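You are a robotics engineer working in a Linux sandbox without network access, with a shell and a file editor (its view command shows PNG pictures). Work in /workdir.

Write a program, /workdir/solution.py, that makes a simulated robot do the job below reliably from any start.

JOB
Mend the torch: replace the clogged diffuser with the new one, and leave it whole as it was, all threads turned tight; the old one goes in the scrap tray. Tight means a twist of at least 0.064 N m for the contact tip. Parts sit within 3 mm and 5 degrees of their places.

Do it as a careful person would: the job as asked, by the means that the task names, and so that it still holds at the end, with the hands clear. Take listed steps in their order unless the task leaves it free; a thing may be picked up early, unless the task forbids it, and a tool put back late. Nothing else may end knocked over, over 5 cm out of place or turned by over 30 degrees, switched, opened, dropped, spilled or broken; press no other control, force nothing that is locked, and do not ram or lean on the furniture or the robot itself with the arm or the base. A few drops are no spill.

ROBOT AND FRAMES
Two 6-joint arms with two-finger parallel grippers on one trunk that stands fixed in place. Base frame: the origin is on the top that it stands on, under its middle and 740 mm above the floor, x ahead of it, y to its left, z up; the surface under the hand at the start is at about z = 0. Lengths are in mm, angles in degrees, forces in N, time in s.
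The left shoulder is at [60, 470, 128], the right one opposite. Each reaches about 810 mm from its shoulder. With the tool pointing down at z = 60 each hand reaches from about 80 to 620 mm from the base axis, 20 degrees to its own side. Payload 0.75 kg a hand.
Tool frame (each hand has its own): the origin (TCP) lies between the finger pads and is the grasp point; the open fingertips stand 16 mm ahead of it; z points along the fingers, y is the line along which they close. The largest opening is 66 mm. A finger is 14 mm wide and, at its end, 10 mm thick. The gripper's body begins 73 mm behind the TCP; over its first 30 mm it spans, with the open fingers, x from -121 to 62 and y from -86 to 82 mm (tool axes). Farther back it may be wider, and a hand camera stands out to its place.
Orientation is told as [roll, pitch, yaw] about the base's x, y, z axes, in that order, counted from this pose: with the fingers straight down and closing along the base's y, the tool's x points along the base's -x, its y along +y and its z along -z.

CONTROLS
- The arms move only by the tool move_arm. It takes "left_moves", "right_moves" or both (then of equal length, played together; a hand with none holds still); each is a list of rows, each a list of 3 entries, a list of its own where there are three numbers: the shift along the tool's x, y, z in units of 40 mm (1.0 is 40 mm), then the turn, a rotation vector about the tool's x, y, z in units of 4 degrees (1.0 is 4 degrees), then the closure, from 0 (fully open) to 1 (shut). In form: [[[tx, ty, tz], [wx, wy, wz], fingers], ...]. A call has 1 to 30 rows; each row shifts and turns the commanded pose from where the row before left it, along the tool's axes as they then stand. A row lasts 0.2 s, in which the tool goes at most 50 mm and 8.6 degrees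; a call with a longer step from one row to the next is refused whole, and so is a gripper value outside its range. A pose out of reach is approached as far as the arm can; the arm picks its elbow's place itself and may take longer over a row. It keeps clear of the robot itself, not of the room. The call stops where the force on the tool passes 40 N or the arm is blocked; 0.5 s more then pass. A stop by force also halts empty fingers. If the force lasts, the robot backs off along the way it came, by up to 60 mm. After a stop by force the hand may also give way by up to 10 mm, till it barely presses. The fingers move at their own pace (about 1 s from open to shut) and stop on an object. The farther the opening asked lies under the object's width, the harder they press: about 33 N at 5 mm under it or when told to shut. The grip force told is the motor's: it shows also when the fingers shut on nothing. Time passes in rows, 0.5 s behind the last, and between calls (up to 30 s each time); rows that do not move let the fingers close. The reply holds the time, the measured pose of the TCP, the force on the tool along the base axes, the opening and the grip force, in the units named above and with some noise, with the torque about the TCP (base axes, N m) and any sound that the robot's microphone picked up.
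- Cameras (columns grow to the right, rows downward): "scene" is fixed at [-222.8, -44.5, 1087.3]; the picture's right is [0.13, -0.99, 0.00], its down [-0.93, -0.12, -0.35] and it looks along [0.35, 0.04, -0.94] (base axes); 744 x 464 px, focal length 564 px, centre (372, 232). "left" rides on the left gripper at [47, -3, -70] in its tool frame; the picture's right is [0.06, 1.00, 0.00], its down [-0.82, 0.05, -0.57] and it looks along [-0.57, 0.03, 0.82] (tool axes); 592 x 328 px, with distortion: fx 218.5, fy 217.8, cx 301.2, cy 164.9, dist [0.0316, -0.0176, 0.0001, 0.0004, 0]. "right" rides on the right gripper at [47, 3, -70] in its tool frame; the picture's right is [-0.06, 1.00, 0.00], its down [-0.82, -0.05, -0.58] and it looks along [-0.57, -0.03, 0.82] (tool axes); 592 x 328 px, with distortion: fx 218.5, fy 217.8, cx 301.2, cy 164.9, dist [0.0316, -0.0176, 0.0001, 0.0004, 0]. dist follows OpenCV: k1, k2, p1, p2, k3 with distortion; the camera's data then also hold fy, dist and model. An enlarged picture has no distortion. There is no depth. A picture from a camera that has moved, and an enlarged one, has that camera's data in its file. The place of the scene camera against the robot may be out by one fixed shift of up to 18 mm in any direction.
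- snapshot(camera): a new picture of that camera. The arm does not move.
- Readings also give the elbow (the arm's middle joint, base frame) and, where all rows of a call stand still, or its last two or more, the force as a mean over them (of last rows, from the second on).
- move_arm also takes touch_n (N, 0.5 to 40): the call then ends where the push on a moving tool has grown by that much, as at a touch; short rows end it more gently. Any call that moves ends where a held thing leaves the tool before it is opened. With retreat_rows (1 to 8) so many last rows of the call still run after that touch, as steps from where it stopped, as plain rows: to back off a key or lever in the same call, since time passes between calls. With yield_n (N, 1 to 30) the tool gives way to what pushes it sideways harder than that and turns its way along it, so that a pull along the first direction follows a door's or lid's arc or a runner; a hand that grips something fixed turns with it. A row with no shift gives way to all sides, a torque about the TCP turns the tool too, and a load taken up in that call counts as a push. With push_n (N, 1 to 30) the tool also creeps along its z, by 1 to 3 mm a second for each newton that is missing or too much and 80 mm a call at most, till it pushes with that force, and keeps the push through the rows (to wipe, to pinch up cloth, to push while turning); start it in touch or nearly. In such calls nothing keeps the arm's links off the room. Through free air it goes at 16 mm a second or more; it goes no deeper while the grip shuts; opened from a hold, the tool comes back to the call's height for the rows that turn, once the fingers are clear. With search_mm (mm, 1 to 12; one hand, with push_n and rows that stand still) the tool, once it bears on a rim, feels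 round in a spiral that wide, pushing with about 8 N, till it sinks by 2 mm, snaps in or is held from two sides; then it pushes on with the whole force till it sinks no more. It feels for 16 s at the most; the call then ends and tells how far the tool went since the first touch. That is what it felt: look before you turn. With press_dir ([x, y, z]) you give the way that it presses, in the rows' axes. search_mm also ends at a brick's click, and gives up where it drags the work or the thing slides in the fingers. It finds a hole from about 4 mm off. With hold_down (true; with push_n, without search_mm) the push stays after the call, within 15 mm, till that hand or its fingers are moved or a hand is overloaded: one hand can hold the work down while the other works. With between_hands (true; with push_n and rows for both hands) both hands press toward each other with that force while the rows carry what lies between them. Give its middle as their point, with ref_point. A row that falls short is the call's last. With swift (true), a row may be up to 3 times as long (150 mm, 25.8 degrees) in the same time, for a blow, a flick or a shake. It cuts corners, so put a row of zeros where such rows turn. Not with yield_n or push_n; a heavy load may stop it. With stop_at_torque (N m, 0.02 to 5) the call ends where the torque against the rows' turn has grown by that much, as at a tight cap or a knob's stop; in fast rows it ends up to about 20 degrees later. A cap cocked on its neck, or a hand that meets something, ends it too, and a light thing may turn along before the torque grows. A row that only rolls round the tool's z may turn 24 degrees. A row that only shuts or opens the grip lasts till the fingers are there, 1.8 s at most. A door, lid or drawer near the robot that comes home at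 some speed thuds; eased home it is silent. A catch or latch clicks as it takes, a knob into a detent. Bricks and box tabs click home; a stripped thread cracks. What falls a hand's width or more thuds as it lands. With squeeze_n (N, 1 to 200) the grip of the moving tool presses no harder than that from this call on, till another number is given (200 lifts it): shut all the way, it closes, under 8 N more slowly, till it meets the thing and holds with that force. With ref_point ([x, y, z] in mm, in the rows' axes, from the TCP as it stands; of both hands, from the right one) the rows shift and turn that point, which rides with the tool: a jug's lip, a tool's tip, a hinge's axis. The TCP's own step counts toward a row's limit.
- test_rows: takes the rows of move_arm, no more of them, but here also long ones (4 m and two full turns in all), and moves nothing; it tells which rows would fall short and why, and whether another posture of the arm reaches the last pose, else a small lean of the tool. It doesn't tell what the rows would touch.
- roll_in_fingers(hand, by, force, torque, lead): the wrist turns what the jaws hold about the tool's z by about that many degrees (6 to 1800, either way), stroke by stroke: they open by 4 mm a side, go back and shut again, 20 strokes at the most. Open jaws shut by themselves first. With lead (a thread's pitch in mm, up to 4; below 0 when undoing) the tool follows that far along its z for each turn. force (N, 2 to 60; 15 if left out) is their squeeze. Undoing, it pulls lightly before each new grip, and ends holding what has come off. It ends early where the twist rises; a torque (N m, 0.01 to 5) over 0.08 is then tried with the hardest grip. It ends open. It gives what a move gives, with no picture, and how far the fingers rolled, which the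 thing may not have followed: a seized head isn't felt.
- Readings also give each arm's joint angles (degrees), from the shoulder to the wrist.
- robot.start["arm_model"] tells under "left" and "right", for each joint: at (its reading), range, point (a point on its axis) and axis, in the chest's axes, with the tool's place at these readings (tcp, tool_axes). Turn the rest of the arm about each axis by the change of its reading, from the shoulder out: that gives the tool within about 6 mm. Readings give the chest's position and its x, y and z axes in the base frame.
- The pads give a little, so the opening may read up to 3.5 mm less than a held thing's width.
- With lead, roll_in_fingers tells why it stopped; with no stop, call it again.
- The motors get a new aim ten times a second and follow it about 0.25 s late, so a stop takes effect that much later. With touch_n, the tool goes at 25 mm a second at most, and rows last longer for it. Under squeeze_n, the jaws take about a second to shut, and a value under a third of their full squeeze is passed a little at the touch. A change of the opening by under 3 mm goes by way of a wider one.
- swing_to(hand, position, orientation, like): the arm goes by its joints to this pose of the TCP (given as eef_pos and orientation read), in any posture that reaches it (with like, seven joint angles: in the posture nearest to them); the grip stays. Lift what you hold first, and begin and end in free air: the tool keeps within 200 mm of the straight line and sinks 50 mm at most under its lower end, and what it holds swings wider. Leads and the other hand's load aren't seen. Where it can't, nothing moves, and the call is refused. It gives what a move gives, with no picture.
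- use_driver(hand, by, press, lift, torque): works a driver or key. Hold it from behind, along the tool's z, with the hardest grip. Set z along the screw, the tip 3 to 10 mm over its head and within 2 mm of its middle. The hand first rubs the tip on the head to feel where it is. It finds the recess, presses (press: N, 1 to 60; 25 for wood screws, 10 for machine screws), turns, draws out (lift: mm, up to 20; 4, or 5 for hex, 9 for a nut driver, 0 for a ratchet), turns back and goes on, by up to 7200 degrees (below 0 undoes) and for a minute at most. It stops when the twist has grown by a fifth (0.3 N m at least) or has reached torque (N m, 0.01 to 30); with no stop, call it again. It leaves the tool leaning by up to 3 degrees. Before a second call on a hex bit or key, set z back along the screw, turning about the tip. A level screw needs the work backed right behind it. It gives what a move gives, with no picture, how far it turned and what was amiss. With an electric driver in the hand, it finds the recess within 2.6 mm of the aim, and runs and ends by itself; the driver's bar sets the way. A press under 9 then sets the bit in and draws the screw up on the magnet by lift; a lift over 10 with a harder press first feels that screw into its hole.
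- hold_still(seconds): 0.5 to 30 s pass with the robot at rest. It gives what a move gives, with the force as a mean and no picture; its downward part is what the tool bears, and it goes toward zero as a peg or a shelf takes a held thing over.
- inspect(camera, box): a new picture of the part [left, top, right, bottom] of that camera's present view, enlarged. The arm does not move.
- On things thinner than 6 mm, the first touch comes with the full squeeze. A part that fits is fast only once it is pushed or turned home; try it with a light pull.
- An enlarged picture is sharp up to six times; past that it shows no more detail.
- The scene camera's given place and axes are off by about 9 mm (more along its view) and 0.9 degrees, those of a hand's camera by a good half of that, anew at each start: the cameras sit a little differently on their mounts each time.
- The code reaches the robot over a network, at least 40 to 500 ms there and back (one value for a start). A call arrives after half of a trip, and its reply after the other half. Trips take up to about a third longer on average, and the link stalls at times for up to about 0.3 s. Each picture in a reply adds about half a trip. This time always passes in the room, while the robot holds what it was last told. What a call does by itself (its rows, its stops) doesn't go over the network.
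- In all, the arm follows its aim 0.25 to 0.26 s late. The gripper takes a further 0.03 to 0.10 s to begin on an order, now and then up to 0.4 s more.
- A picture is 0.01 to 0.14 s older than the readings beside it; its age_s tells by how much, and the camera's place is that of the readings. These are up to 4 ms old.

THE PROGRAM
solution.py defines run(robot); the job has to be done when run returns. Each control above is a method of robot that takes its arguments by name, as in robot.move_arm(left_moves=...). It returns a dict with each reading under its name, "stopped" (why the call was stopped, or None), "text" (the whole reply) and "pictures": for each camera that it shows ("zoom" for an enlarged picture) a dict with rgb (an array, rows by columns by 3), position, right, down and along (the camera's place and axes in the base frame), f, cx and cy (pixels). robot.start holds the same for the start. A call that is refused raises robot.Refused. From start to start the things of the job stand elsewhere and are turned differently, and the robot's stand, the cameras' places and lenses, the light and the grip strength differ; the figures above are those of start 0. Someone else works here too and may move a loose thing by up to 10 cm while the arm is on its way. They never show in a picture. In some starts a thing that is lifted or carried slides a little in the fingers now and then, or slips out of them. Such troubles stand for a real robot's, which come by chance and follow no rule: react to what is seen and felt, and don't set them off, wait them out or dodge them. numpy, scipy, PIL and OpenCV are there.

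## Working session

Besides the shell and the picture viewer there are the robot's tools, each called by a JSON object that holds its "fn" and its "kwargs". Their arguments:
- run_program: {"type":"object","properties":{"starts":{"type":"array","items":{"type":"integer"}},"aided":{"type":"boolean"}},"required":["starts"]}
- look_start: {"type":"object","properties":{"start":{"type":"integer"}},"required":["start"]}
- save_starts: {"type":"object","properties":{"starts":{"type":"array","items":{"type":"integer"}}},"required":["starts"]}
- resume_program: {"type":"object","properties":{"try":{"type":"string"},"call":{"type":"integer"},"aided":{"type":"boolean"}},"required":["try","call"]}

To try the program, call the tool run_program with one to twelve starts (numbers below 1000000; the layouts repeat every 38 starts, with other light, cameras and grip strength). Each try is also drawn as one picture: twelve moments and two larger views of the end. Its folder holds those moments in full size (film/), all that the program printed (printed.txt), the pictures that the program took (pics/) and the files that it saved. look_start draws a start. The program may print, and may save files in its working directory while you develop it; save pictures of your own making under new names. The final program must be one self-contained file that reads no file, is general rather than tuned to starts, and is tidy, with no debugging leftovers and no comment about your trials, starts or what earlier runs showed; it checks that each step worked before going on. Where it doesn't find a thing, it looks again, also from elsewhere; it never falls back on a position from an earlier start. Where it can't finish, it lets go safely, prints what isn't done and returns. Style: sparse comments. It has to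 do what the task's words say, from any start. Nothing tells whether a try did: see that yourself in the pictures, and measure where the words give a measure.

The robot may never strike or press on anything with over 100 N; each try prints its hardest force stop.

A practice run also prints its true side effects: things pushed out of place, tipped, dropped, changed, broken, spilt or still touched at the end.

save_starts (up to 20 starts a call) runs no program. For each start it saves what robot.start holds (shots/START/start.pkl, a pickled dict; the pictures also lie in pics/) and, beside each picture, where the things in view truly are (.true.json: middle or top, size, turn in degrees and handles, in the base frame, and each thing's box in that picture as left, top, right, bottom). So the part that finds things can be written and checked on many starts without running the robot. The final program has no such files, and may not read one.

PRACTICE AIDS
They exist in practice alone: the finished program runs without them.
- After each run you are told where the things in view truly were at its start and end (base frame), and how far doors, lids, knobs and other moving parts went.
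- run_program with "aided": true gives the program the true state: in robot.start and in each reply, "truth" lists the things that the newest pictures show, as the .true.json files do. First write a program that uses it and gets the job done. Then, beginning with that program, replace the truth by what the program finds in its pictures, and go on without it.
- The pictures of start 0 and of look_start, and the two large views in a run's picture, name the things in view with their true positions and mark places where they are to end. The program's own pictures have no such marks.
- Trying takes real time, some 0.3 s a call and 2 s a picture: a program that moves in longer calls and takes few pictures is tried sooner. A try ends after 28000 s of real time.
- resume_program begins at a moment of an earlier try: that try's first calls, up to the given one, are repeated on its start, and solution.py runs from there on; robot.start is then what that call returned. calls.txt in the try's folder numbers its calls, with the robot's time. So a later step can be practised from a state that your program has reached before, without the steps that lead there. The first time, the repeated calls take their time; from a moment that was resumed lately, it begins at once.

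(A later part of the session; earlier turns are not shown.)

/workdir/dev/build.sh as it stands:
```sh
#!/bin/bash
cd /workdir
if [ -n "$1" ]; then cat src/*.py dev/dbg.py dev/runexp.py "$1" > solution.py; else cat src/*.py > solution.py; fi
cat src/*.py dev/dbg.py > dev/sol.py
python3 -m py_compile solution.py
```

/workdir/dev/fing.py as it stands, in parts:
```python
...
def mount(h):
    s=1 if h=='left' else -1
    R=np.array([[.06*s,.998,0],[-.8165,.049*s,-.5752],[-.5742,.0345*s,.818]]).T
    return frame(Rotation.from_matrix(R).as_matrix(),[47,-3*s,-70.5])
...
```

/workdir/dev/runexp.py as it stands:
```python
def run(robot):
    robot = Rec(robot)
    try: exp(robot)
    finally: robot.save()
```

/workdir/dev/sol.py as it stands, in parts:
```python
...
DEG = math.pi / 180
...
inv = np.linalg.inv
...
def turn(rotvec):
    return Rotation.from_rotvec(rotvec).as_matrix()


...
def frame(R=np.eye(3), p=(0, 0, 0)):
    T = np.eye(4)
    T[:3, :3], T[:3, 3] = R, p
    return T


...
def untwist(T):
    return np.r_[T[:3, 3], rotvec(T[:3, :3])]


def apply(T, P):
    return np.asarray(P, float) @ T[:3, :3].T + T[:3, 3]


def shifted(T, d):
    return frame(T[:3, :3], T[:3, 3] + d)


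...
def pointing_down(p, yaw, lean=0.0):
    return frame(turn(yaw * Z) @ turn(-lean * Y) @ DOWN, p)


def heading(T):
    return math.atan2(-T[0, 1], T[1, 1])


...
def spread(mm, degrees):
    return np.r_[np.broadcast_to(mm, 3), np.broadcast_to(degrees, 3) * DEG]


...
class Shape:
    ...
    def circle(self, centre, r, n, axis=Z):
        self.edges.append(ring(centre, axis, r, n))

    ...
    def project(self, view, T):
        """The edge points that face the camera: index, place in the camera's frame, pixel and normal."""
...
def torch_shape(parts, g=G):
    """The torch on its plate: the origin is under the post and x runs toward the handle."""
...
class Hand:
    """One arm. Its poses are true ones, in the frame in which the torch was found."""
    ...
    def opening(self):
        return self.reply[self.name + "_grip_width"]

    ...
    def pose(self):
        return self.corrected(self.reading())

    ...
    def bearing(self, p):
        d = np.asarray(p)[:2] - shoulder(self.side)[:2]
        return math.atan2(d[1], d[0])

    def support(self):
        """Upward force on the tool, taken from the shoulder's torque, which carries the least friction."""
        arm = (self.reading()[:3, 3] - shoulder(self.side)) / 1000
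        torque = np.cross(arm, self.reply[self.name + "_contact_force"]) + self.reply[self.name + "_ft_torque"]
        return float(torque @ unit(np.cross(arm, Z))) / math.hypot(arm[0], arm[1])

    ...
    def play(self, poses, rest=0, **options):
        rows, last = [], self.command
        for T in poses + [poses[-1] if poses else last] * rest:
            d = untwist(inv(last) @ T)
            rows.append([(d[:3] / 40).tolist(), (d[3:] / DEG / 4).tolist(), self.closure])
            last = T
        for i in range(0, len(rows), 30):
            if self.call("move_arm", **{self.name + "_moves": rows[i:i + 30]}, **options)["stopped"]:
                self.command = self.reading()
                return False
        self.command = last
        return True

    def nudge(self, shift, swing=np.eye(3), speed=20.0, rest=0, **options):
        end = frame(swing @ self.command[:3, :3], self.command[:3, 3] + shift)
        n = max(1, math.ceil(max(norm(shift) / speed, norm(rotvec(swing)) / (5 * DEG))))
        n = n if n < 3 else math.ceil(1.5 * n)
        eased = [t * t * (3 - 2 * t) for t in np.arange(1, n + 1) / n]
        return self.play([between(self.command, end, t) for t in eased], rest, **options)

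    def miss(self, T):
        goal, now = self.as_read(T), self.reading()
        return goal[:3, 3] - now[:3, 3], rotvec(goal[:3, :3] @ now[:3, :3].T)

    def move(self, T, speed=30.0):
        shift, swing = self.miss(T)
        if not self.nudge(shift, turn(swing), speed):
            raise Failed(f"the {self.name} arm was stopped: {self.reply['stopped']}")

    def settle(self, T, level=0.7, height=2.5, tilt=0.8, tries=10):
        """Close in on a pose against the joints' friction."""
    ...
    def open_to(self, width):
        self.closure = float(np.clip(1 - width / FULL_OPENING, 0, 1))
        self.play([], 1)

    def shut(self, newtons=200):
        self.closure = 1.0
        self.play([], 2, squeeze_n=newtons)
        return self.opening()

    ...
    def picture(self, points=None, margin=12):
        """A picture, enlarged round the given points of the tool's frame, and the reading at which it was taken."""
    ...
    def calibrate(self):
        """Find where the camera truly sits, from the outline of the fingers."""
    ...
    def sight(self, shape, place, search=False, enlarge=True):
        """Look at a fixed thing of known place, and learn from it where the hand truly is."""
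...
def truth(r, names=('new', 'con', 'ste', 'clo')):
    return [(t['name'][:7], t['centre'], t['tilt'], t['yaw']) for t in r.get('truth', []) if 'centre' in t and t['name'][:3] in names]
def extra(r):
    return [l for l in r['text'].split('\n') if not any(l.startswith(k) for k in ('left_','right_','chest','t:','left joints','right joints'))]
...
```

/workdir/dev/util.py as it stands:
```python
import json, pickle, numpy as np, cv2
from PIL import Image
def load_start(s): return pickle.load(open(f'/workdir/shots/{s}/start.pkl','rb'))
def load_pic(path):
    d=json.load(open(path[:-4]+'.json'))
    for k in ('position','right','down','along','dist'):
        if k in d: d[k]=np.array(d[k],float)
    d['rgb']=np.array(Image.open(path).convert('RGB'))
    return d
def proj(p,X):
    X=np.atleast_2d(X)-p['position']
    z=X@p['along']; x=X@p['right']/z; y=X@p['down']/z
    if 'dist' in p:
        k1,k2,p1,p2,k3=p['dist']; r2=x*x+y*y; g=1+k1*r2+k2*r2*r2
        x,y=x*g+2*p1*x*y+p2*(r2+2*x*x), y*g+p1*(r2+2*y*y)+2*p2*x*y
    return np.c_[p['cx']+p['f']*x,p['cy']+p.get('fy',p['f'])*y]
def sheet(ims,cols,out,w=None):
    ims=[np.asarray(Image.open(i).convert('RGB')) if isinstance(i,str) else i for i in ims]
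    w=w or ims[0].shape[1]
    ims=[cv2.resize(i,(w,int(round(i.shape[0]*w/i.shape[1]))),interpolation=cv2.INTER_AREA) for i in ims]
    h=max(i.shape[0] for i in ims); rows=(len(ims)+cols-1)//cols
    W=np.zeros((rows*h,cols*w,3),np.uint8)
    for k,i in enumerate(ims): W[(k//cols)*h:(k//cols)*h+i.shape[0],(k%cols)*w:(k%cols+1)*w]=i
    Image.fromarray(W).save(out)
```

{"fn": "resume_program", "kwargs": {"try": "010_start0", "call": 60, "aided": true}}

```text
start 0: the program ran to its end; ended at 174 s after 87 calls; force stops 0; side effects: none; picture: runs/013_start0/film.png
truly, at the start (base frame, mm): new diffuser middle [74.0, -202.0, 11.0], turned 156.0 degrees; contact tip middle [145.0, -10.0, 179.0], turned -90.0 degrees; steel gas nozzle middle [145.0, -10.0, 163.0], turned -90.0 degrees; scrap tray top [165.0, -270.0, 4.0], turned -90.0 degrees; scrap tray middle [165.0, -270.0, 15.0], turned -90.0 degrees; leaflet middle [426.0, -57.0, 133.0], turned -78.0 degrees; tip block middle [165.0, -140.0, 8.0], turned -90.0 degrees
truly, at the end (base frame, mm): new diffuser middle [74.0, -202.0, 11.0], turned 156.0 degrees; contact tip middle [145.0, -10.0, 183.0], turned 41.0 degrees; steel gas nozzle middle [153.0, 228.0, 38.0], turned -80.0 degrees; clogged diffuser middle [145.0, -10.0, 156.0], turned 39.0 degrees; scrap tray top [165.0, -270.0, 4.0], turned -90.0 degrees; tip block middle [165.0, -140.0, 8.0], turned -90.0 degrees; leaflet middle [426.0, -57.0, 133.0], turned -78.0 degrees; scrap tray middle [165.0, -270.0, 15.0], turned -90.0 degrees
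 1.1, -20.9] j6 59.1 w 11.7 18.1 tz 0.01 [] [('contact', [145.0, -10.0, 182.0], 0, 160.0)]
back 127.5 [137.6, -11.6, 182.9] [0.0, -2.6, -140.1] j6 -60.2 w 21.6 0.0 tz -0.01 [] 
shut 128.9 [139.0, -13.2, 183.1] [0.5, -2.9, -140.2] j6 -60.4 w 11.6 19.6 tz -0.02 [] 
roll 130.7 [137.5, -13.4, 183.4] [-2.7, 1.0, -21.1] j6 58.9 w 11.6 19.3 tz -0.02 [] 
pull 131.8 [137.5, -13.3, 183.5] [-2.5, 1.1, -20.7] j6 59.3 w 11.6 19.7 tz -0.05 [] [('contact', [145.0, -10.0, 182.0], 0, -81.0)]
back 135.0 [137.2, -11.9, 182.1] [-0.1, -2.6, -140.3] j6 -60.3 w 21.6 0.1 tz -0.05 [] 
shut 136.2 [139.1, -12.6, 182.4] [0.2, -2.7, -140.2] j6 -60.5 w 16.4 19.1 tz 0.02 [] 
roll 137.9 [136.1, -12.5, 183.4] [-2.4, 1.1, -21.0] j6 59.1 w 16.4 18.6 tz -0.03 [] 
pull 139.1 [135.2, -12.6, 188.5] [-2.5, 1.2, -20.9] j6 59.4 w 11.7 18.2 tz -0.01 [] [('contact', [145.0, -10.0, 182.0], 0, -80.0)]
back 142.3 [137.4, -11.9, 186.7] [0.5, -2.8, -140.0] j6 -60.0 w 21.8 0.1 tz -0.02 [] 
shut 143.7 [139.0, -13.2, 186.7] [0.9, -3.0, -140.3] j6 -60.4 w 11.7 19.2 tz -0.02 [] 
roll 145.4 [137.5, -13.2, 187.2] [-3.1, 0.7, -21.0] j6 59.1 w 11.7 18.4 tz -0.02 [] 
pull 146.6 [137.5, -13.1, 187.3] [-3.0, 0.8, -20.7] j6 59.3 w 11.7 19.0 tz -0.04 [] [('contact', [145.0, -10.0, 183.0], 0, 40.0)]
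back 149.8 [137.3, -12.1, 186.1] [0.4, -2.9, -140.2] j6 -60.2 w 21.5 0.0 tz -0.01 [] 
shut 151.1 [139.4, -12.9, 186.9] [0.8, -3.1, -140.3] j6 -60.6 w 11.7 19.4 tz 0.02 [] 
roll 152.9 [136.9, -13.2, 187.0] [-3.1, 0.7, -21.3] j6 58.8 w 11.7 19.2 tz -0.04 [] 
pull 154.0 [136.8, -13.2, 187.1] [-2.7, 0.9, -21.1] j6 59.0 w 11.7 18.8 tz -0.02 [] [('contact', [145.0, -10.0, 183.0], 0, 159.0)]
back 157.3 [137.4, -12.5, 186.9] [0.7, -3.0, -140.1] j6 -60.1 w 21.8 0.0 tz 0.01 [] 
shut 158.8 [138.7, -13.4, 186.8] [1.0, -3.2, -140.5] j6 -60.6 w 11.8 17.7 tz 0.02 [] 
roll 160.7 [137.4, -13.1, 187.1] [-3.1, 0.7, -21.1] j6 58.9 w 11.9 17.1 tz -0.02 [] 
pull 161.8 [137.5, -13.0, 189.3] [-3.1, 0.7, -20.9] j6 59.1 w 11.9 17.5 tz -0.04 [] [('contact', [145.0, -9.0, 185.0], 1, -80.0)]
back 165.6 [137.4, -11.5, 187.3] [0.5, -3.0, -140.3] j6 -60.3 w 21.6 0.1 tz -0.01 [] 
shut 167.1 [139.1, -12.6, 188.5] [0.9, -3.2, -140.3] j6 -60.5 w 11.8 17.3 tz 0.0 [] 
roll 168.9 [137.3, -12.8, 188.8] [-3.3, 0.9, -20.9] j6 59.0 w 11.8 17.0 tz -0.03 [] 
pull 170.0 [137.6, -10.6, 192.1] [-2.8, 1.2, -20.6] j6 59.3 w 11.8 18.0 tz 0.0 [] [('contact', [145.0, -7.0, 188.0], 0, 41.0)]
back 173.7 [138.1, -11.7, 187.8] [0.7, -2.9, -140.1] j6 -60.1 w 21.8 0.1 tz -0.02 []
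```

```bash
cd /workdir && cat $(ls -d runs/* | tail -1)/printed.txt | head -40
```

```text
start 64.2 [137.8, -12.1, 186.4] [-2.2, -1.4, -80.6] j6 -0.8 w 12.5 11.7 tz -0.06 [] [('contact', [145.0, -10.0, 179.0], 0, -90.0)]
open 66.2 [138.1, -12.9, 183.7] [0.2, -2.8, -140.0] j6 -60.2 w 21.5 0.0 tz -0.03 [] [('contact', [145.0, -10.0, 179.0], 0, -90.0)]
shut 68.0 [139.0, -13.2, 183.7] [0.5, -2.8, -140.3] j6 -60.5 w 12.1 18.5 tz -0.03 [] 
roll 69.7 [137.4, -13.3, 184.2] [-2.8, 1.1, -21.0] j6 59.0 w 12.1 18.3 tz 0.0 [] 
pull 71.4 [136.8, -13.2, 185.2] [-2.4, 1.3, -20.7] j6 59.3 w 11.4 18.7 tz -0.05 [] [('contact', [145.0, -10.0, 180.0], 0, 39.0)]
back 74.6 [137.6, -13.2, 182.6] [0.1, -2.6, -140.3] j6 -60.3 w 21.7 0.0 tz -0.01 [] 
shut 76.0 [139.5, -12.7, 183.2] [0.2, -2.6, -140.2] j6 -60.4 w 11.6 19.5 tz 0.0 [] 
roll 77.8 [136.9, -13.1, 183.7] [-2.5, 1.1, -21.1] j6 59.0 w 11.6 19.1 tz -0.07 [] 
pull 79.0 [136.9, -13.0, 183.7] [-2.3, 1.2, -21.0] j6 59.1 w 11.6 19.1 tz 0.0 [] [('contact', [145.0, -10.0, 180.0], 0, 159.0)]
back 82.2 [138.9, -11.9, 183.5] [0.1, -2.7, -139.9] j6 -60.1 w 22.0 0.0 tz -0.04 [] 
shut 83.5 [140.1, -12.4, 183.8] [0.3, -2.8, -140.2] j6 -60.6 w 11.7 19.1 tz -0.02 [] 
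roll 85.3 [136.2, -13.0, 184.3] [-2.7, 1.1, -21.4] j6 58.7 w 11.7 19.1 tz -0.01 [] 
pull 86.4 [136.1, -12.9, 184.3] [-2.6, 1.1, -21.3] j6 58.8 w 11.7 19.8 tz -0.02 [] [('contact', [145.0, -10.0, 180.0], 0, -81.0)]
back 89.6 [138.4, -12.5, 184.7] [0.3, -2.9, -139.9] j6 -60.0 w 21.6 0.1 tz 0.01 [] 
shut 91.0 [138.9, -13.0, 184.9] [0.5, -3.0, -140.3] j6 -60.6 w 12.1 18.5 tz -0.03 [] 
roll 92.8 [137.4, -13.3, 185.0] [-2.8, 1.0, -21.2] j6 58.8 w 12.1 19.0 tz 0.0 [] 
pull 93.9 [137.3, -13.2, 185.1] [-2.5, 1.2, -20.9] j6 59.1 w 12.1 19.5 tz 0.01 [] [('contact', [145.0, -10.0, 181.0], 0, 39.0)]
back 97.1 [138.6, -12.5, 183.8] [0.1, -2.7, -140.2] j6 -60.3 w 21.6 0.1 tz -0.02 [] 
shut 98.5 [139.1, -13.2, 183.5] [0.4, -2.8, -140.4] j6 -60.5 w 11.7 17.4 tz 0.0 [] 
roll 100.2 [137.3, -13.4, 183.8] [-2.8, 1.0, -21.1] j6 58.9 w 11.7 18.1 tz -0.05 [] 
pull 101.4 [137.1, -13.2, 184.5] [-2.4, 1.3, -20.9] j6 59.2 w 11.7 17.6 tz -0.03 [] [('contact', [145.0, -10.0, 181.0], 0, 159.0)]
back 104.6 [137.2, -12.2, 183.1] [0.0, -2.6, -140.1] j6 -60.1 w 21.5 0.1 tz -0.01 [] 
shut 106.0 [138.7, -13.5, 183.3] [0.6, -2.9, -140.3] j6 -60.4 w 11.7 16.9 tz 0.02 [] 
roll 107.7 [137.7, -13.5, 183.5] [-2.8, 0.8, -20.8] j6 59.1 w 11.7 17.4 tz -0.02 [] 
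pull 108.9 [137.6, -13.2, 184.3] [-2.5, 1.1, -20.6] j6 59.4 w 11.7 17.3 tz 0.02 [] [('contact', [145.0, -10.0, 181.0], 0, -80.0)]
back 112.1 [137.5, -12.4, 183.2] [0.3, -2.8, -140.1] j6 -60.1 w 21.6 0.0 tz 0.01 [] 
shut 113.6 [138.6, -13.4, 183.4] [0.6, -3.0, -140.6] j6 -60.7 w 11.3 17.3 tz 0.0 [] 
roll 115.5 [137.8, -13.7, 183.8] [-2.9, 0.9, -20.8] j6 59.2 w 11.3 17.5 tz -0.03 [] 
pull 116.6 [137.7, -13.7, 183.9] [-2.4, 1.2, -20.5] j6 59.5 w 11.3 17.0 tz -0.02 [] [('contact', [145.0, -10.0, 182.0], 0, 40.0)]
back 119.8 [138.1, -12.7, 182.9] [0.2, -2.7, -140.2] j6 -60.3 w 21.8 0.2 tz -0.04 [] 
shut 121.4 [138.9, -13.3, 183.3] [0.4, -2.8, -140.2] j6 -60.4 w 11.7 18.2 tz -0.03 [] 
roll 123.2 [137.5, -13.4, 183.4] [-2.8, 0.9, -21.2] j6 58.8 w 11.7 18.2 tz -0.03 [] 
pull 124.3 [137.3, -13.2, 183.8] [-2.7, 1.1, -20.9] j6 59.1 w 11.7 18.1 tz 0.01 [] [('contact', [145.0, -10.0, 182.0], 0, 160.0)]
back 127.5 [137.6, -11.6, 182.9] [0.0, -2.6, -140.1] j6 -60.2 w 21.6 0.0 tz -0.01 [] 
shut 128.9 [139.0, -13.2, 183.1] [0.5, -2.9, -140.2] j6 -60.4 w 11.6 19.6 tz -0.02 [] 
roll 130.7 [137.5, -13.4, 183.4] [-2.7, 1.0, -21.1] j6 58.9 w 11.6 19.3 tz -0.02 [] 
pull 131.8 [137.5, -13.3, 183.5] [-2.5, 1.1, -20.7] j6 59.3 w 11.6 19.7 tz -0.05 [] [('contact', [145.0, -10.0, 182.0], 0, -81.0)]
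back 135.0 [137.2, -11.9, 182.1] [-0.1, -2.6, -140.3] j6 -60.3 w 21.6 0.1 tz -0.05 [] 
shut 136.2 [139.1, -12.6, 182.4] [0.2, -2.7, -140.2] j6 -60.5 w 16.4 19.1 tz 0.02 [] 
roll 137.9 [136.1, -12.5, 183.4] [-2.4, 1.1, -21.0] j6 59.1 w 16.4 18.6 tz -0.03 [] 
```

```bash
cd /workdir
cat > dev/e2.py <<'EOF'
def exp(robot):
    def show(tag, r, pic=True):
        print(tag, r['t'], r['left_eef_pos'], 'j6', r['left_joint angles'][6], 'w', r['left_grip_width'], r['left_grasp_force'], 'tz', r['left_ft_torque'][2], (r['stopped'] or '')[:60], [e for e in extra(r) if not e.startswith('stopped')], truth(robot.inspect(camera='left', box=[240,90,360,210]), ('con',)) if pic else '')
    O = [0,0,0]
    def roll(deg, g, step=20): 
        n = max(1, math.ceil(abs(deg)/step)); return [[O, [0,0,deg/n/4], g]]*n
    op = 1-22/66
    r = robot.start
    for i in range(14):
        r = robot.move_arm(left_moves=[[O,O,op]] + roll(r['left_joint angles'][6] - 60, op)+[[O,O,op]])
        r = robot.move_arm(left_moves=[[O,O,1]]*2, squeeze_n=20)
        r = robot.move_arm(left_moves=roll(120, 1, 10), stop_at_torque=0.08); show('roll', r)
        if r['stopped']: break
    r = robot.hold_still(seconds=2); show('hold', r)
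    r = robot.move_arm(left_moves=[[O,O,1]]*2, squeeze_n=200)
    for i in range(14):
        r = robot.move_arm(left_moves=roll(1 if i < 8 else 3, 1) + [[O,O,1]]*6); show('more', r)
EOF
dev/build.sh dev/e2.py
```

```text
(no output)
```

{"fn": "resume_program", "kwargs": {"try": "013_start0", "call": 147, "aided": true}}

```text
start 0: the program ran to its end; ended at 309 s after 87 calls; force stops 0; side effects: none; picture: runs/014_start0/film.png
truly, at the start (base frame, mm): new diffuser middle [74.0, -202.0, 11.0], turned 156.0 degrees; contact tip middle [145.0, -10.0, 179.0], turned -90.0 degrees; steel gas nozzle middle [145.0, -10.0, 163.0], turned -90.0 degrees; scrap tray top [165.0, -270.0, 4.0], turned -90.0 degrees; scrap tray middle [165.0, -270.0, 15.0], turned -90.0 degrees; leaflet middle [426.0, -57.0, 133.0], turned -78.0 degrees; tip block middle [165.0, -140.0, 8.0], turned -90.0 degrees
truly, at the end (base frame, mm): new diffuser middle [74.0, -202.0, 11.0], turned 156.0 degrees; contact tip middle [110.0, -5.0, 14.0], turned 67.0 degrees; steel gas nozzle middle [153.0, 228.0, 38.0], turned -80.0 degrees; clogged diffuser middle [145.0, -10.0, 156.0], turned -66.0 degrees; scrap tray top [165.0, -270.0, 4.0], turned -90.0 degrees; tip block middle [165.0, -140.0, 8.0], turned -90.0 degrees; leaflet middle [426.0, -57.0, 133.0], turned -78.0 degrees; scrap tray middle [165.0, -270.0, 15.0], turned -90.0 degrees
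90.3] j6 -59.9 w 0.0 8.7 tz 0.02  [] [('contact', [110.0, -5.0, 14.0], 90, 67.0)]
roll 232.3 [137.9, -10.5, 189.2] j6 -60.3 w 0.0 8.5 tz 0.03  [] [('contact', [110.0, -5.0, 14.0], 90, 67.0)]
roll 239.8 [138.3, -10.7, 189.0] j6 -60.0 w 0.0 8.4 tz 0.0  [] [('contact', [110.0, -5.0, 14.0], 90, 67.0)]
roll 246.9 [138.3, -11.2, 190.6] j6 -60.1 w 0.1 0.2 tz 0.02  [] [('contact', [110.0, -5.0, 14.0], 90, 67.0)]
roll 254.5 [138.4, -11.4, 188.4] j6 -60.0 w 0.1 18.5 tz 0.03  [] [('contact', [110.0, -5.0, 14.0], 90, 67.0)]
roll 262.2 [138.1, -10.9, 189.9] j6 -60.0 w 0.0 19.5 tz 0.0  [] [('contact', [110.0, -5.0, 14.0], 90, 67.0)]
roll 269.5 [138.1, -11.1, 191.3] j6 -60.0 w 0.0 13.8 tz -0.01  [] [('contact', [110.0, -5.0, 14.0], 90, 67.0)]
roll 277.0 [138.4, -10.5, 190.0] j6 -59.9 w 0.0 18.7 tz 0.01  [] [('contact', [110.0, -5.0, 14.0], 90, 67.0)]
hold 279.6 [138.4, -10.8, 190.2] j6 -59.9 w 0.0 18.3 tz -0.01  [] [('contact', [110.0, -5.0, 14.0], 90, 67.0)]
more 282.6 [138.3, -11.5, 190.2] j6 -60.8 w 0.0 18.3 tz 0.05  [] [('contact', [110.0, -5.0, 14.0], 90, 67.0)]
more 284.6 [138.4, -11.7, 190.2] j6 -62.0 w 0.0 18.9 tz 0.0  [] [('contact', [110.0, -5.0, 14.0], 90, 67.0)]
more 286.7 [138.3, -11.1, 190.2] j6 -62.9 w 0.0 19.0 tz 0.01  [] [('contact', [110.0, -5.0, 14.0], 90, 67.0)]
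more 288.7 [138.4, -11.8, 190.2] j6 -63.8 w 0.0 18.7 tz 0.03  [] [('contact', [110.0, -5.0, 14.0], 90, 67.0)]
more 290.8 [138.6, -12.2, 189.9] j6 -65.1 w 0.0 18.2 tz -0.01  [] [('contact', [110.0, -5.0, 14.0], 90, 67.0)]
more 292.8 [138.6, -11.8, 189.9] j6 -66.0 w 0.0 18.8 tz 0.02  [] [('contact', [110.0, -5.0, 14.0], 90, 67.0)]
more 294.8 [138.5, -11.4, 189.9] j6 -66.8 w 0.0 18.5 tz 0.03  [] [('contact', [110.0, -5.0, 14.0], 90, 67.0)]
more 296.9 [138.6, -11.7, 188.4] j6 -67.8 w 0.0 18.7 tz 0.02  [] [('contact', [110.0, -5.0, 14.0], 90, 67.0)]
more 298.9 [138.4, -11.6, 188.5] j6 -71.1 w 0.0 18.3 tz -0.01  [] [('contact', [110.0, -5.0, 14.0], 90, 67.0)]
more 301.0 [138.7, -11.5, 188.5] j6 -74.3 w 0.0 18.6 tz 0.04  [] [('contact', [110.0, -5.0, 14.0], 90, 67.0)]
more 303.0 [139.3, -11.4, 188.3] j6 -77.0 w 0.0 19.0 tz -0.01  [] [('contact', [110.0, -5.0, 14.0], 90, 67.0)]
more 305.0 [139.0, -11.5, 188.5] j6 -80.0 w 0.0 18.4 tz 0.02  [] [('contact', [110.0, -5.0, 14.0], 90, 67.0)]
more 307.1 [138.8, -11.5, 188.6] j6 -82.8 w 0.0 18.4 tz 0.0  [] [('contact', [110.0, -5.0, 14.0], 90, 67.0)]
more 309.1 [138.4, -11.4, 189.0] j6 -86.0 w 0.0 18.2 tz 0.02  [] [('contact', [110.0, -5.0, 14.0], 90, 67.0)]
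```

```bash
cd /workdir && tail -3 runs/013_start0/calls.txt;  cat $(ls -d runs/* | tail -1)/printed.txt | head -12
```

```text
145 170.2 s inspect
146 171.2 s move_arm
147 173.7 s move_arm
roll 180.2 [138.4, -11.3, 190.1] j6 -60.1 w 0.3 4.6 tz 0.01  [] [('contact', [110.0, -5.0, 14.0], 90, 67.0)]
roll 187.8 [138.4, -11.3, 189.8] j6 -60.1 w 0.0 18.9 tz 0.02  [] [('contact', [110.0, -5.0, 14.0], 90, 67.0)]
roll 195.4 [138.5, -12.0, 189.3] j6 -59.8 w 0.0 19.3 tz 0.01  [] [('contact', [110.0, -5.0, 14.0], 90, 67.0)]
roll 202.9 [138.0, -10.7, 189.9] j6 -60.1 w 0.1 18.4 tz 0.02  [] [('contact', [110.0, -5.0, 14.0], 90, 67.0)]
roll 210.5 [138.4, -10.6, 188.2] j6 -60.1 w 0.0 18.5 tz 0.0  [] [('contact', [110.0, -5.0, 14.0], 90, 67.0)]
roll 217.9 [138.4, -10.9, 189.5] j6 -59.6 w 0.0 0.0 tz -0.04  [] [('contact', [110.0, -5.0, 14.0], 90, 67.0)]
roll 224.9 [138.0, -11.7, 190.3] j6 -59.9 w 0.0 8.7 tz 0.02  [] [('contact', [110.0, -5.0, 14.0], 90, 67.0)]
roll 232.3 [137.9, -10.5, 189.2] j6 -60.3 w 0.0 8.5 tz 0.03  [] [('contact', [110.0, -5.0, 14.0], 90, 67.0)]
roll 239.8 [138.3, -10.7, 189.0] j6 -60.0 w 0.0 8.4 tz 0.0  [] [('contact', [110.0, -5.0, 14.0], 90, 67.0)]
roll 246.9 [138.3, -11.2, 190.6] j6 -60.1 w 0.1 0.2 tz 0.02  [] [('contact', [110.0, -5.0, 14.0], 90, 67.0)]
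roll 254.5 [138.4, -11.4, 188.4] j6 -60.0 w 0.1 18.5 tz 0.03  [] [('contact', [110.0, -5.0, 14.0], 90, 67.0)]
roll 262.2 [138.1, -10.9, 189.9] j6 -60.0 w 0.0 19.5 tz 0.0  [] [('contact', [110.0, -5.0, 14.0], 90, 67.0)]
```

```bash
cd /workdir
cat > dev/dbg.py <<'EOF'
import pickle
np.set_printoptions(precision=2, suppress=True, linewidth=200)
REPLAY = None
class Rec:
    def __init__(s, robot):
        s.robot = robot; s.start = robot.start; s.Refused = robot.Refused; s.log = []; s.tag = None; s.items = []; s.old = []
        if REPLAY:
            s.start, log = pickle.load(open('/workdir/runs/%s/log.pkl' % REPLAY[0], 'rb')); s.old = log[:REPLAY[1]]
    def __getattr__(s, name):
        def call(**kw):
            if name == 'test_rows' and False: return getattr(s.robot, name)(**kw)
            if len(s.log) < len(s.old):
                e = s.old[len(s.log)]; assert e[0] == name, (len(s.log), e[0], name); s.log.append(e); s.last = e[3]
                if len(s.log) == len(s.old): print('=== LIVE')
                return e[3]
            r = getattr(s.robot, name)(**kw); s.log.append((name, kw, s.tag, r)); s.last = r; return r
        return call
    def save(s):
        pickle.dump((s.start, s.log), open('log.pkl', 'wb')); pickle.dump(s.items, open('items.pkl', 'wb'))
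def truth(r, names=('new', 'con', 'ste', 'clo')):
    return [(t['name'][:3], t['centre'], t['tilt'], t['yaw']) for t in r.get('truth', []) if 'centre' in t and t['name'][:3] in names]
def extra(r):
    return [l[:90] for l in r['text'].split('\n') if not any(l.startswith(k) for k in ('left_','right_','chest','t:','left joints','right joints'))]
def st(tag, h):
    T = h.pose(); r = h.reply
    print('#%d' % len(h.robot.log), tag, 't', r['t'], T[:3,3], 'tilt', np.degrees(T[:2,2]), 'yaw %.1f' % math.degrees(heading(T)), 'sup %.1f' % h.support(), 'tz', r[h.name+'_ft_torque'][2], 'w', h.opening(), r[h.name+'_grasp_force'], extra(r) or '')
def overlay(view, shape, fit, name):
    im = cv2.convertScaleAbs(view.img, alpha=1.2); im[view.covered > 0] = im[view.covered > 0] // 2 + np.uint8([0, 0, 30])
    if fit is not None:
        for u in shape.project(view, fit.T)[2]:
            if abs(u).max() < 2000: cv2.circle(im, (int(u[0]*16), int(u[1]*16)), 12, (255,255,0), -1, cv2.LINE_AA, 4)
    cv2.imwrite(name, im[..., ::-1])
EOF
cat > dev/build.sh <<'EOF'
#!/bin/bash
cd /workdir
if [ -n "$1" ]; then cat src/*.py dev/dbg.py dev/runexp.py "$1" > solution.py; else cat src/*.py > solution.py; fi
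if [ -n "$2" ]; then echo "REPLAY = ('$(basename $(ls -d runs/$2* | head -1))', $3)" >> solution.py; fi
cat src/*.py dev/dbg.py > dev/sol.py
python3 -m py_compile solution.py
EOF
cat > dev/out.sh <<'EOF'
#!/bin/bash
# print the live part of the last run's prints
f=$(ls -d /workdir/runs/${1:-}* | tail -1)/printed.txt; echo $f
if grep -q '=== LIVE' $f; then sed -n '/=== LIVE/,$p' $f; else cat $f; fi | cut -c1-${W:-230}
EOF
chmod +x dev/*.sh
cat > dev/runexp.py <<'EOF'
def run(robot):
    import sys, io
    robot = Rec(robot); out = sys.stdout; sys.stdout = open('out.txt', 'w')
    try: exp(robot)
    finally: robot.save(); sys.stdout.close(); sys.stdout = out
EOF
sed -i 's#printed.txt#out.txt#' dev/out.sh
python3 - <<'EOF'
import re
p='/workdir/src/d_hand.py'; s=open(p).read()
s=s.replace("""            d = untwist(inv(last) @ T)
            rows.append([(d[:3] / 40).tolist(), (d[3:] / DEG / 4).tolist(), self.closure])""","""            d = np.round(untwist(inv(last) @ T) / spread(40, 4), 5)
            rows.append([d[:3].tolist(), d[3:].tolist(), self.closure])""")
s=s.replace("""    def miss(self, T):""","""    def roll(self, angle, step=20 * DEG, rest=0, **options):
        \"\"\"Turn about the tool's own axis, anticlockwise as seen from above.\"\"\"
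        n = max(1, math.ceil(abs(angle) / step))
        return self.play([self.command @ frame(turn(-angle * i / n * Z)) for i in range(1, n + 1)], rest, **options)

    def miss(self, T):""")
open(p,'w').write(s)
EOF
cat > dev/e3.py <<'EOF'
def exp(robot):
    TR = {t['name']: t for t in robot.start['truth'] if 'centre' in t}; T = TR['steel gas nozzle']
    c = np.array(T['centre']) * [1,1,0]; place = frame(turn(-T['yaw']*DEG*Z), c)
    A = Hand(robot, 'left' if T['yaw'] < 0 else 'right'); s = A.side
    B = Hand(robot, 'right' if T['yaw'] < 0 else 'left')
    yaw = A.bearing(c); yb = B.bearing(c)
    parts = {'nozzle','diffuser','tip'}
    def look(h, **k):
        e = h.pose(); ok = h.sight(torch_shape(parts), place, **k); v, sh, fit = h.debug
        print('  sight', ok, '%.2f %d' % (fit.match, fit.count), h.pose()[:3,3]-e[:3,3], truth(robot.last, ('con','clo','new')))
        overlay(v, sh, fit, 'o%03d.png' % len(robot.log))
    def close_up(h, p, r=25):
        h.picture(apply(inv(h.pose()), np.array(p) + r * np.vstack([np.eye(3), -np.eye(3)])), 2); print('closeup', len(robot.log))
    for h in (A, B):
        h.move(pointing_down([200, -300*h.side, 300], 50*h.side*DEG)); print('calib', h.calibrate(), h.mount[:3,3])
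    A.move(pointing_down(c + [0, -140*s, 290], yaw)); look(A, search=True)
    A.move(pointing_down(c + [0, -60*s, 270], yaw)); look(A)
    G1 = pointing_down(c + [0,0,235], yaw); A.open_to(45); A.move(G1); look(A); A.settle(G1)
    G2 = pointing_down(c + [0,0,178], yaw); A.move(G2); A.settle(G2); look(A); st('at', A)
    A.shut(); st('shut', A)
    A.held = 'nozzle'; A.grip = inv(A.pose()) @ frame(p=c + [0,0,125]); parts.remove('nozzle')
    A.nudge(np.array([0,0,95.]), speed=10); st('up', A)
    P = np.array([150, -230*s, 270]); A.move(pointing_down(P, A.bearing(P))); P[2] = 70
    close_up(A, apply(A.pose(), [0,0,20]), 40)
    G3 = pointing_down(P, A.bearing(P)); A.move(G3); A.settle(G3); st('low', A)
    A.nudge(np.array([0,0,-30.]), speed=3, touch_n=4); st('touch', A)
    A.open_to(45); A.held = None
    A.nudge(np.array([0,0,190.]))
    B.move(pointing_down(c + [0, 140*s, 290], yb)); look(B, search=True)
    side = pointing_down(c + [0, 90*s, 165], yb, 35*DEG)
    B.move(side); look(B); close_up(B, c + [0,0,165], 40)
    B.move(pointing_down(c + [0, 260*s, 270], yb))
    G1 = pointing_down(c + [0,0,230], yaw); A.open_to(24); A.move(G1); look(A); A.settle(G1); st('above', A)
    A.roll(-60*DEG); look(A)
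    for i in range(20):
        G2 = pointing_down(c + [0,0,188 + i/3], yaw - 60*DEG); A.settle(G2, 1.0, 2.0)
        A.shut(20); z0 = A.pose()[2,3]; st('shut', A)
        A.nudge(np.array([0,0,12.])); A.roll(120*DEG, rest=2); st('rolled', A)
        if A.pose()[2,3] - z0 > 5: break
        A.nudge(np.array([0,0,-12.])); A.open_to(24); A.roll(-120*DEG)
    A.held = 'tip'; A.grip = inv(A.pose()) @ frame(p=c + [0,0,163 + A.pose()[2,3] - z0]); parts.remove('tip')
    A.nudge(np.array([0,0,35.]), speed=10); A.roll(-60*DEG); look(A); close_up(A, c + [0,0,190], 35)
    B.move(pointing_down(c + [0, 160*s, 185], yb, 35*DEG)); look(B); close_up(B, c + [0,0,200], 45)
    B.move(pointing_down(c + [0, 260*s, 270], yb))
    A.move(pointing_down(c + [30, -250*s, 250], yaw)); close_up(A, apply(A.pose(), [0,0,8]), 25)
    G1 = pointing_down(c + [0,0,205], yb); B.open_to(36); B.move(shifted(G1, 40*Z)); look(B); B.move(G1); look(B); close_up(B, c + [0,0,156], 20)
    G2 = pointing_down(c + [0,0,167], yb); B.move(G2); B.settle(G2); look(B); st('at', B)
    B.shut(20); st('shut', B); B.held = 'diffuser'; B.grip = inv(B.pose()) @ frame(p=c + [0,0,145]); parts.remove('diffuser')
    B.nudge(np.array([0,0,50.]), speed=8); st('up', B); look(B); close_up(B, c + [0,0,170], 35)
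    P = np.array(TR['scrap tray']['centre']) * [1,1,0]; G3 = pointing_down(P + [0,0,200], B.bearing(P)); B.move(G3); close_up(B, apply(B.pose(), [0,0,8]), 20)
    B.move(shifted(G3, -160*Z)); B.settle(shifted(G3, -160*Z)); B.nudge(np.array([0,0,-25.]), speed=3, touch_n=4); st('touch', B); B.open_to(36); B.held = None
    B.nudge(np.array([0,0,200.])); print(truth(robot.snapshot(camera=B.name)))
    B.move(side); look(B); close_up(B, c + [0,0,145], 30)
    B.move(pointing_down(c + [0, 0, 205], yb)); look(B); close_up(B, c + [0,0,150], 20)
    B.move(pointing_down(c + [0, -35*s, 205], yb)); close_up(B, c + [0,0,155], 15)
    st('end', B)
EOF
dev/build.sh dev/e3.py
```

```text
(no output)
```

{"fn": "run_program", "kwargs": {"starts": [0], "aided": true}}

```text
start 0: the program ran to its end; ended at 118 s after 89 calls; force stops 0; side effects: none; picture: runs/015_start0/film.png
truly, at the start (base frame, mm): new diffuser middle [74.0, -202.0, 11.0], turned 156.0 degrees; contact tip middle [145.0, -10.0, 179.0], turned -90.0 degrees; steel gas nozzle middle [145.0, -10.0, 163.0], turned -90.0 degrees; scrap tray top [165.0, -270.0, 4.0], turned -90.0 degrees; scrap tray middle [165.0, -270.0, 15.0], turned -90.0 degrees; leaflet middle [426.0, -57.0, 133.0], turned -78.0 degrees; tip block middle [165.0, -140.0, 8.0], turned -90.0 degrees
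truly, at the end (base frame, mm): new diffuser middle [74.0, -202.0, 11.0], turned 156.0 degrees; contact tip middle [145.0, -10.0, 179.0], turned 28.0 degrees; steel gas nozzle middle [153.0, 226.0, 38.0], turned -80.0 degrees; clogged diffuser middle [145.0, -10.0, 156.0], turned -89.0 degrees; scrap tray top [153.0, -265.0, 4.0], turned -90.0 degrees; tip block middle [165.0, -140.0, 8.0], turned -90.0 degrees; leaflet middle [426.0, -57.0, 133.0], turned -78.0 degrees; scrap tray middle [153.0, -265.0, 15.0], turned -90.0 degrees
```

```bash
cd /workdir && dev/out.sh
```

```text
/workdir/runs/015_start0/out.txt
calib True [ 41.61  -5.89 -70.26]
calib True [ 39.63   7.06 -66.6 ]
  sight True 0.91 412 [ 7.72  0.28 -2.09] [('new', [74.0, -202.0, 11.0], 0, 156.0), ('con', [145.0, -10.0, 179.0], 0, -90.0)]
  sight True 0.95 346 [-0.89  1.56  0.52] [('new', [74.0, -202.0, 11.0], 0, 156.0), ('con', [145.0, -10.0, 179.0], 0, -90.0)]
  sight True 0.88 225 [-0.57  1.14  0.87] [('new', [74.0, -202.0, 11.0], 0, 156.0), ('con', [145.0, -10.0, 179.0], 0, -90.0)]
  sight True 0.92 225 [-0.1   0.08  0.22] [('new', [74.0, -202.0, 11.0], 0, 156.0), ('con', [145.0, -10.0, 179.0], 0, -90.0)]
#18 at t 22.4 [144.8   -9.48 179.94] tilt [ 0.08 -0.23] yaw -80.1 sup -2.8 tz 0.01 w 44.8 0.0 
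#19 shut t 24.0 [144.5   -9.89 182.2 ] tilt [ 0.02 -0.44] yaw -80.1 sup -1.2 tz 0.01 w 25.2 32.8 
#20 up t 27.5 [144.35 -12.8  283.78] tilt [ 0.1  -1.16] yaw -79.1 sup -3.3 tz 0.01 w 25.2 33.4 ['heard: pop']
closeup 22
#27 low t 36.8 [149.44 229.85  69.82] tilt [0.14 0.17] yaw -69.4 sup -1.7 tz 0.06 w 25.2 32.6 
#28 touch t 39.4 [151.05 225.71  57.39] tilt [ 0.24 -0.64] yaw -69.5 sup 1.1 tz 0.0 w 25.2 33.6 ['stopped in row 10 (left hand): the force on the tool changed by as much as was asked; the ']
  sight True 0.91 364 [ 6.55 -2.68 -2.53] [('new', [74.0, -202.0, 11.0], 0, 156.0), ('con', [145.0, -10.0, 179.0], 0, -90.0), ('clo', [145.0, -10.0, 156.0], 0, -90.0)]
  sight True 0.91 341 [ 0.95  3.03 -0.73] [('new', [74.0, -202.0, 11.0], 0, 156.0), ('con', [145.0, -10.0, 179.0], 0, -90.0), ('clo', [145.0, -10.0, 156.0], 0, -90.0)]
closeup 35
  sight True 0.95 231 [-0.11  0.    0.02] [('new', [74.0, -202.0, 11.0], 0, 156.0), ('con', [145.0, -10.0, 179.0], 0, -90.0), ('clo', [145.0, -10.0, 156.0], 0, -90.0)]
#39 above t 57.4 [144.82  -9.52 230.36] tilt [ 0.33 -0.03] yaw -79.5 sup -1.4 tz 0.06 w 24.1 0.0 
  sight True 0.89 263 [-0.33 -0.15  0.03] [('new', [74.0, -202.0, 11.0], 0, 156.0), ('con', [145.0, -10.0, 179.0], 0, -90.0), ('clo', [145.0, -10.0, 156.0], 0, -90.0)]
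#46 shut t 64.3 [145.26  -9.88 188.39] tilt [ 0.06 -0.3 ] yaw -140.1 sup 0.9 tz -0.07 w 12.3 19.5 
#48 rolled t 67.3 [140.81  -9.55 195.12] tilt [-0.22  0.24] yaw -20.7 sup -12.9 tz -0.07 w 11.9 17.7 
  sight True 0.94 203 [ 0.46  0.26 -0.05] [('new', [74.0, -202.0, 11.0], 0, 156.0), ('con', [145.0, -10.0, 179.0], 0, 39.0), ('clo', [145.0, -10.0, 156.0], 0, -90.0)]
closeup 52
  sight True 0.87 326 [-0.76  0.74 -0.5 ] [('new', [74.0, -202.0, 11.0], 0, 156.0), ('con', [145.0, -10.0, 179.0], 0, 39.0), ('clo', [145.0, -10.0, 156.0], 0, -90.0)]
closeup 55
closeup 58
  sight True 0.94 316 [ 0.25 -4.33 -0.4 ] [('new', [74.0, -202.0, 11.0], 0, 156.0), ('con', [145.0, -10.0, 179.0], 0, 39.0), ('clo', [145.0, -10.0, 156.0], 0, -90.0)]
  sight True 0.89 305 [0.34 0.46 0.24] [('new', [74.0, -202.0, 11.0], 0, 156.0), ('con', [145.0, -10.0, 179.0], 0, 39.0), ('clo', [145.0, -10.0, 156.0], 0, -90.0)]
closeup 64
  sight True 0.87 266 [-0.13  0.11  0.14] [('new', [74.0, -202.0, 11.0], 0, 156.0), ('con', [145.0, -10.0, 179.0], 0, 39.0), ('clo', [145.0, -10.0, 156.0], 0, -90.0)]
#68 at t 88.2 [144.93 -10.56 165.69] tilt [ 0.16 -0.08] yaw 79.4 sup -3.1 tz -0.04 w 35.9 0.0 
#69 shut t 90.5 [146.02 -10.66 168.25] tilt [0.04 0.34] yaw 79.4 sup 0.4 tz -0.01 w 17.2 18.7 
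#70 up t 93.5 [145.39  -9.01 219.25] tilt [0.2  0.62] yaw 79.2 sup 0.9 tz -0.01 w 0.0 20.3 ['stopped in row 11 (right hand): the held thing left the tool; the commanded pose is now th']
  sight True 0.86 210 [-0.07  0.08 -0.26] [('new', [74.0, -202.0, 11.0], 0, 156.0), ('con', [145.0, -10.0, 179.0], 0, 19.0), ('clo', [145.0, -10.0, 156.0], 0, -89.0)]
closeup 72
closeup 74
#78 touch t 104.7 [ 164.45 -269.35   18.55] tilt [-0.02  0.2 ] yaw 62.2 sup 2.6 tz -0.03 w 0.0 19.7 ['stopped in row 14 (right hand): the force on the tool changed by as much as was asked; the']
[('new', [74.0, -202.0, 11.0], 0, 156.0), ('con', [145.0, -10.0, 179.0], 0, 28.0), ('ste', [153.0, 226.0, 38.0], 0, -80.0)]
  sight True 0.84 235 [0.23 3.63 0.85] [('new', [74.0, -202.0, 11.0], 0, 156.0), ('con', [145.0, -10.0, 179.0], 0, 28.0), ('clo', [145.0, -10.0, 156.0], 0, -89.0)]
closeup 84
  sight True 0.77 275 [ 0.13 -1.82 -1.78] [('new', [74.0, -202.0, 11.0], 0, 156.0), ('con', [145.0, -10.0, 179.0], 0, 28.0), ('clo', [145.0, -10.0, 156.0], 0, -89.0)]
closeup 87
closeup 89
#89 end t 117.5 [147.34  26.34 204.6 ] tilt [-0.12  0.13] yaw 79.3 sup -2.6 tz -0.01 w 35.9 0.1 
```

```bash
cd /workdir && python3 - <<'EOF'
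import sys; sys.path.insert(0,'dev')
from util import *
r='runs/015_start0/pics/'
sheet([r+'%03d_zoom.png'%i for i in (22,35,64,89)],2,'pics/t.png',800)
EOF
ls runs/015_start0/pics | grep png | tr '\n' ' '
```

```text
000_left.png 000_right.png 000_scene.png 002_left.png 005_right.png 007_zoom.png 010_zoom.png 013_zoom.png 021_zoom.png 026_zoom.png 039_zoom.png 041_zoom.png 042_zoom.png 047_zoom.png 050_zoom.png 062_zoom.png 063_zoom.png 065_zoom.png 066_zoom.png 070_zoom.png 074_zoom.png 076_zoom.png 077_zoom.png 081_zoom.png 085_zoom.png 086_zoom.png 089_zoom.png 097_right.png 100_zoom.png 101_zoom.png 103_zoom.png 104_zoom.png 106_zoom.png Traceback (most recent call last):
  File "<stdin>", line 4, in <module>
  File "/workdir/dev/util.py", line 18, in sheet
    ims=[np.asarray(Image.open(i).convert('RGB')) if isinstance(i,str) else i for i in ims]
                    ~~~~~~~~~~^^^
    fp = builtins.open(filename, "rb")
FileNotFoundError: [Errno 2] No such file or directory: 'runs/015_start0/pics/022_zoom.png'
```

```bash
cd /workdir && cat > dev/show.py <<'EOF'
import sys,glob; sys.path.insert(0,'/workdir/dev')
from util import *
# usage: show.py RUN|- cols width call|oNNN ...
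run=sorted(glob.glob('/workdir/runs/*'))[-1] if sys.argv[1]=='-' else sorted(glob.glob('/workdir/runs/'+sys.argv[1]+'*'))[0]
start,log=pickle.load(open(run+'/log.pkl','rb'))
def get(a):
    if a.isdigit(): return list(log[int(a)-1][3]['pictures'].values())[0]['rgb']
    if a in start['pictures']: return start['pictures'][a]['rgb']
    return run+'/'+a+'.png'
sheet([get(a) for a in sys.argv[4:]],int(sys.argv[2]),'/workdir/pics/t.png',int(sys.argv[3]))
EOF
python3 dev/show.py - 2 800 22 35 64 89
```

```text
(no output)
```

View /workdir/pics/t.png

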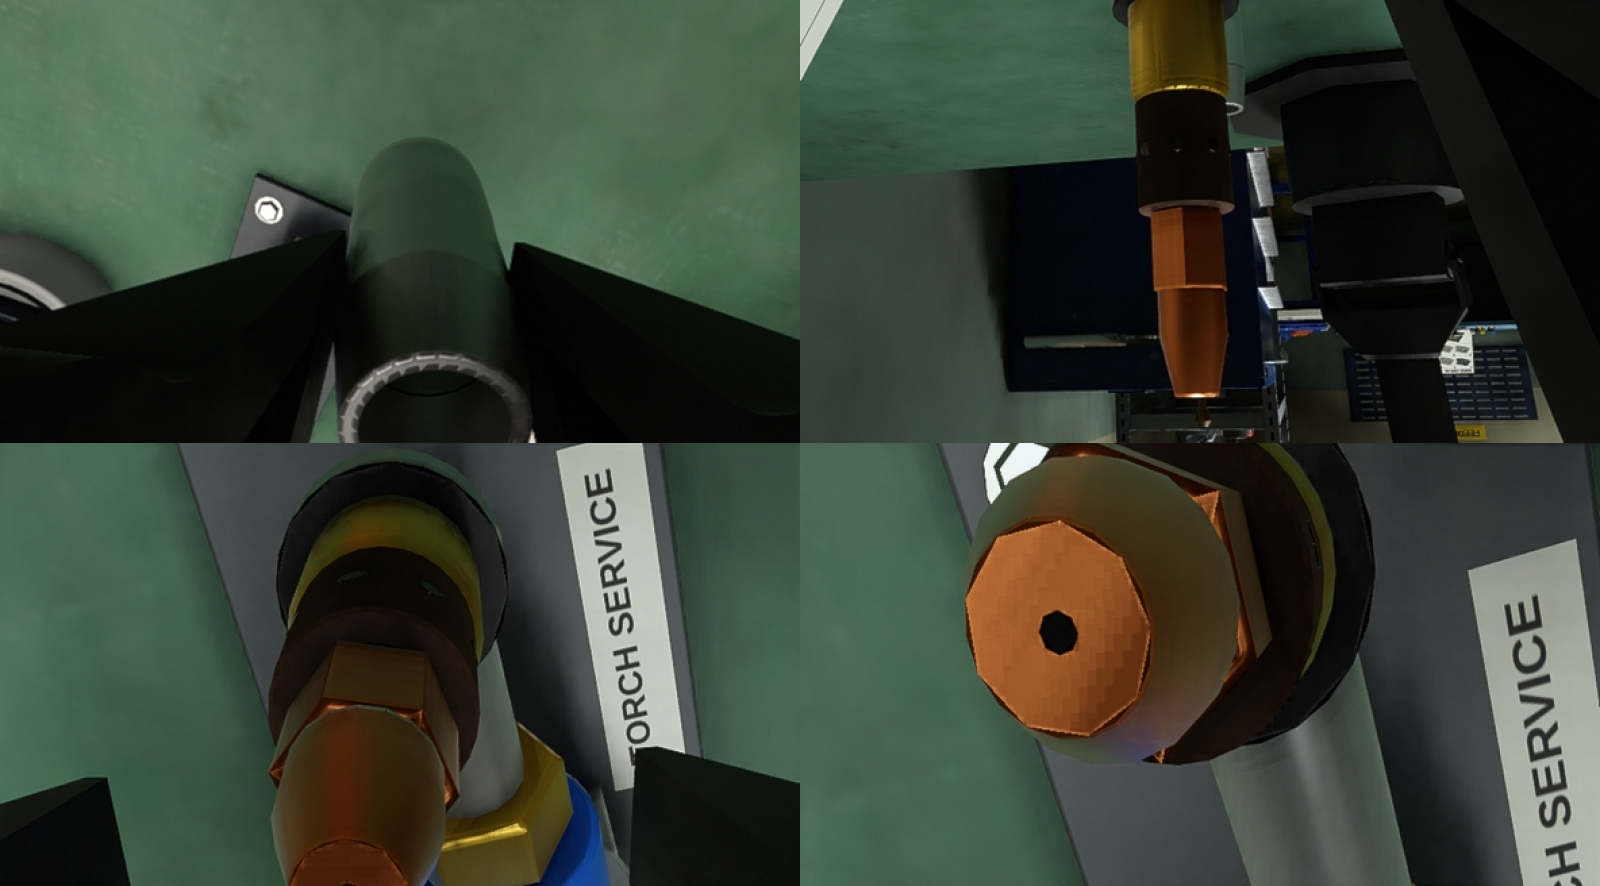

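```bash
cd /workdir && python3 - <<'EOF'
p='dev/e3.py'; s=open(p).read()
s=s.replace("""        A.shut(20); z0 = A.pose()[2,3]; st('shut', A)
        A.nudge(np.array([0,0,12.])); A.roll(120*DEG, rest=2); st('rolled', A)
        if A.pose()[2,3] - z0 > 5: break
        A.nudge(np.array([0,0,-12.])); A.open_to(24); A.roll(-120*DEG)""","""        A.shut(); st('shut', A)
        A.roll(120*DEG, rest=1); z0 = A.pose()[2,3]
        A.nudge(np.array([0,0,14.]), speed=5, rest=2); st('pulled %.1f' % (A.pose()[2,3] - z0), A)
        if A.pose()[2,3] - z0 > 5: break
        A.nudge(np.array([0,0,-14.])); A.open_to(24); A.roll(-120*DEG)""")
s=s.replace("A.shut(); st('shut', A)\n        A.roll","A.shut()\n        A.roll")
s=s.replace("B.nudge(np.array([0,0,-25.]), speed=3, touch_n=4); st('touch', B)","B.nudge(np.array([0,0,-12.]), speed=3); st('touch', B)")
open(p,'w').write(s)
EOF
dev/build.sh dev/e3.py 015 39
```

```text
(no output)
```

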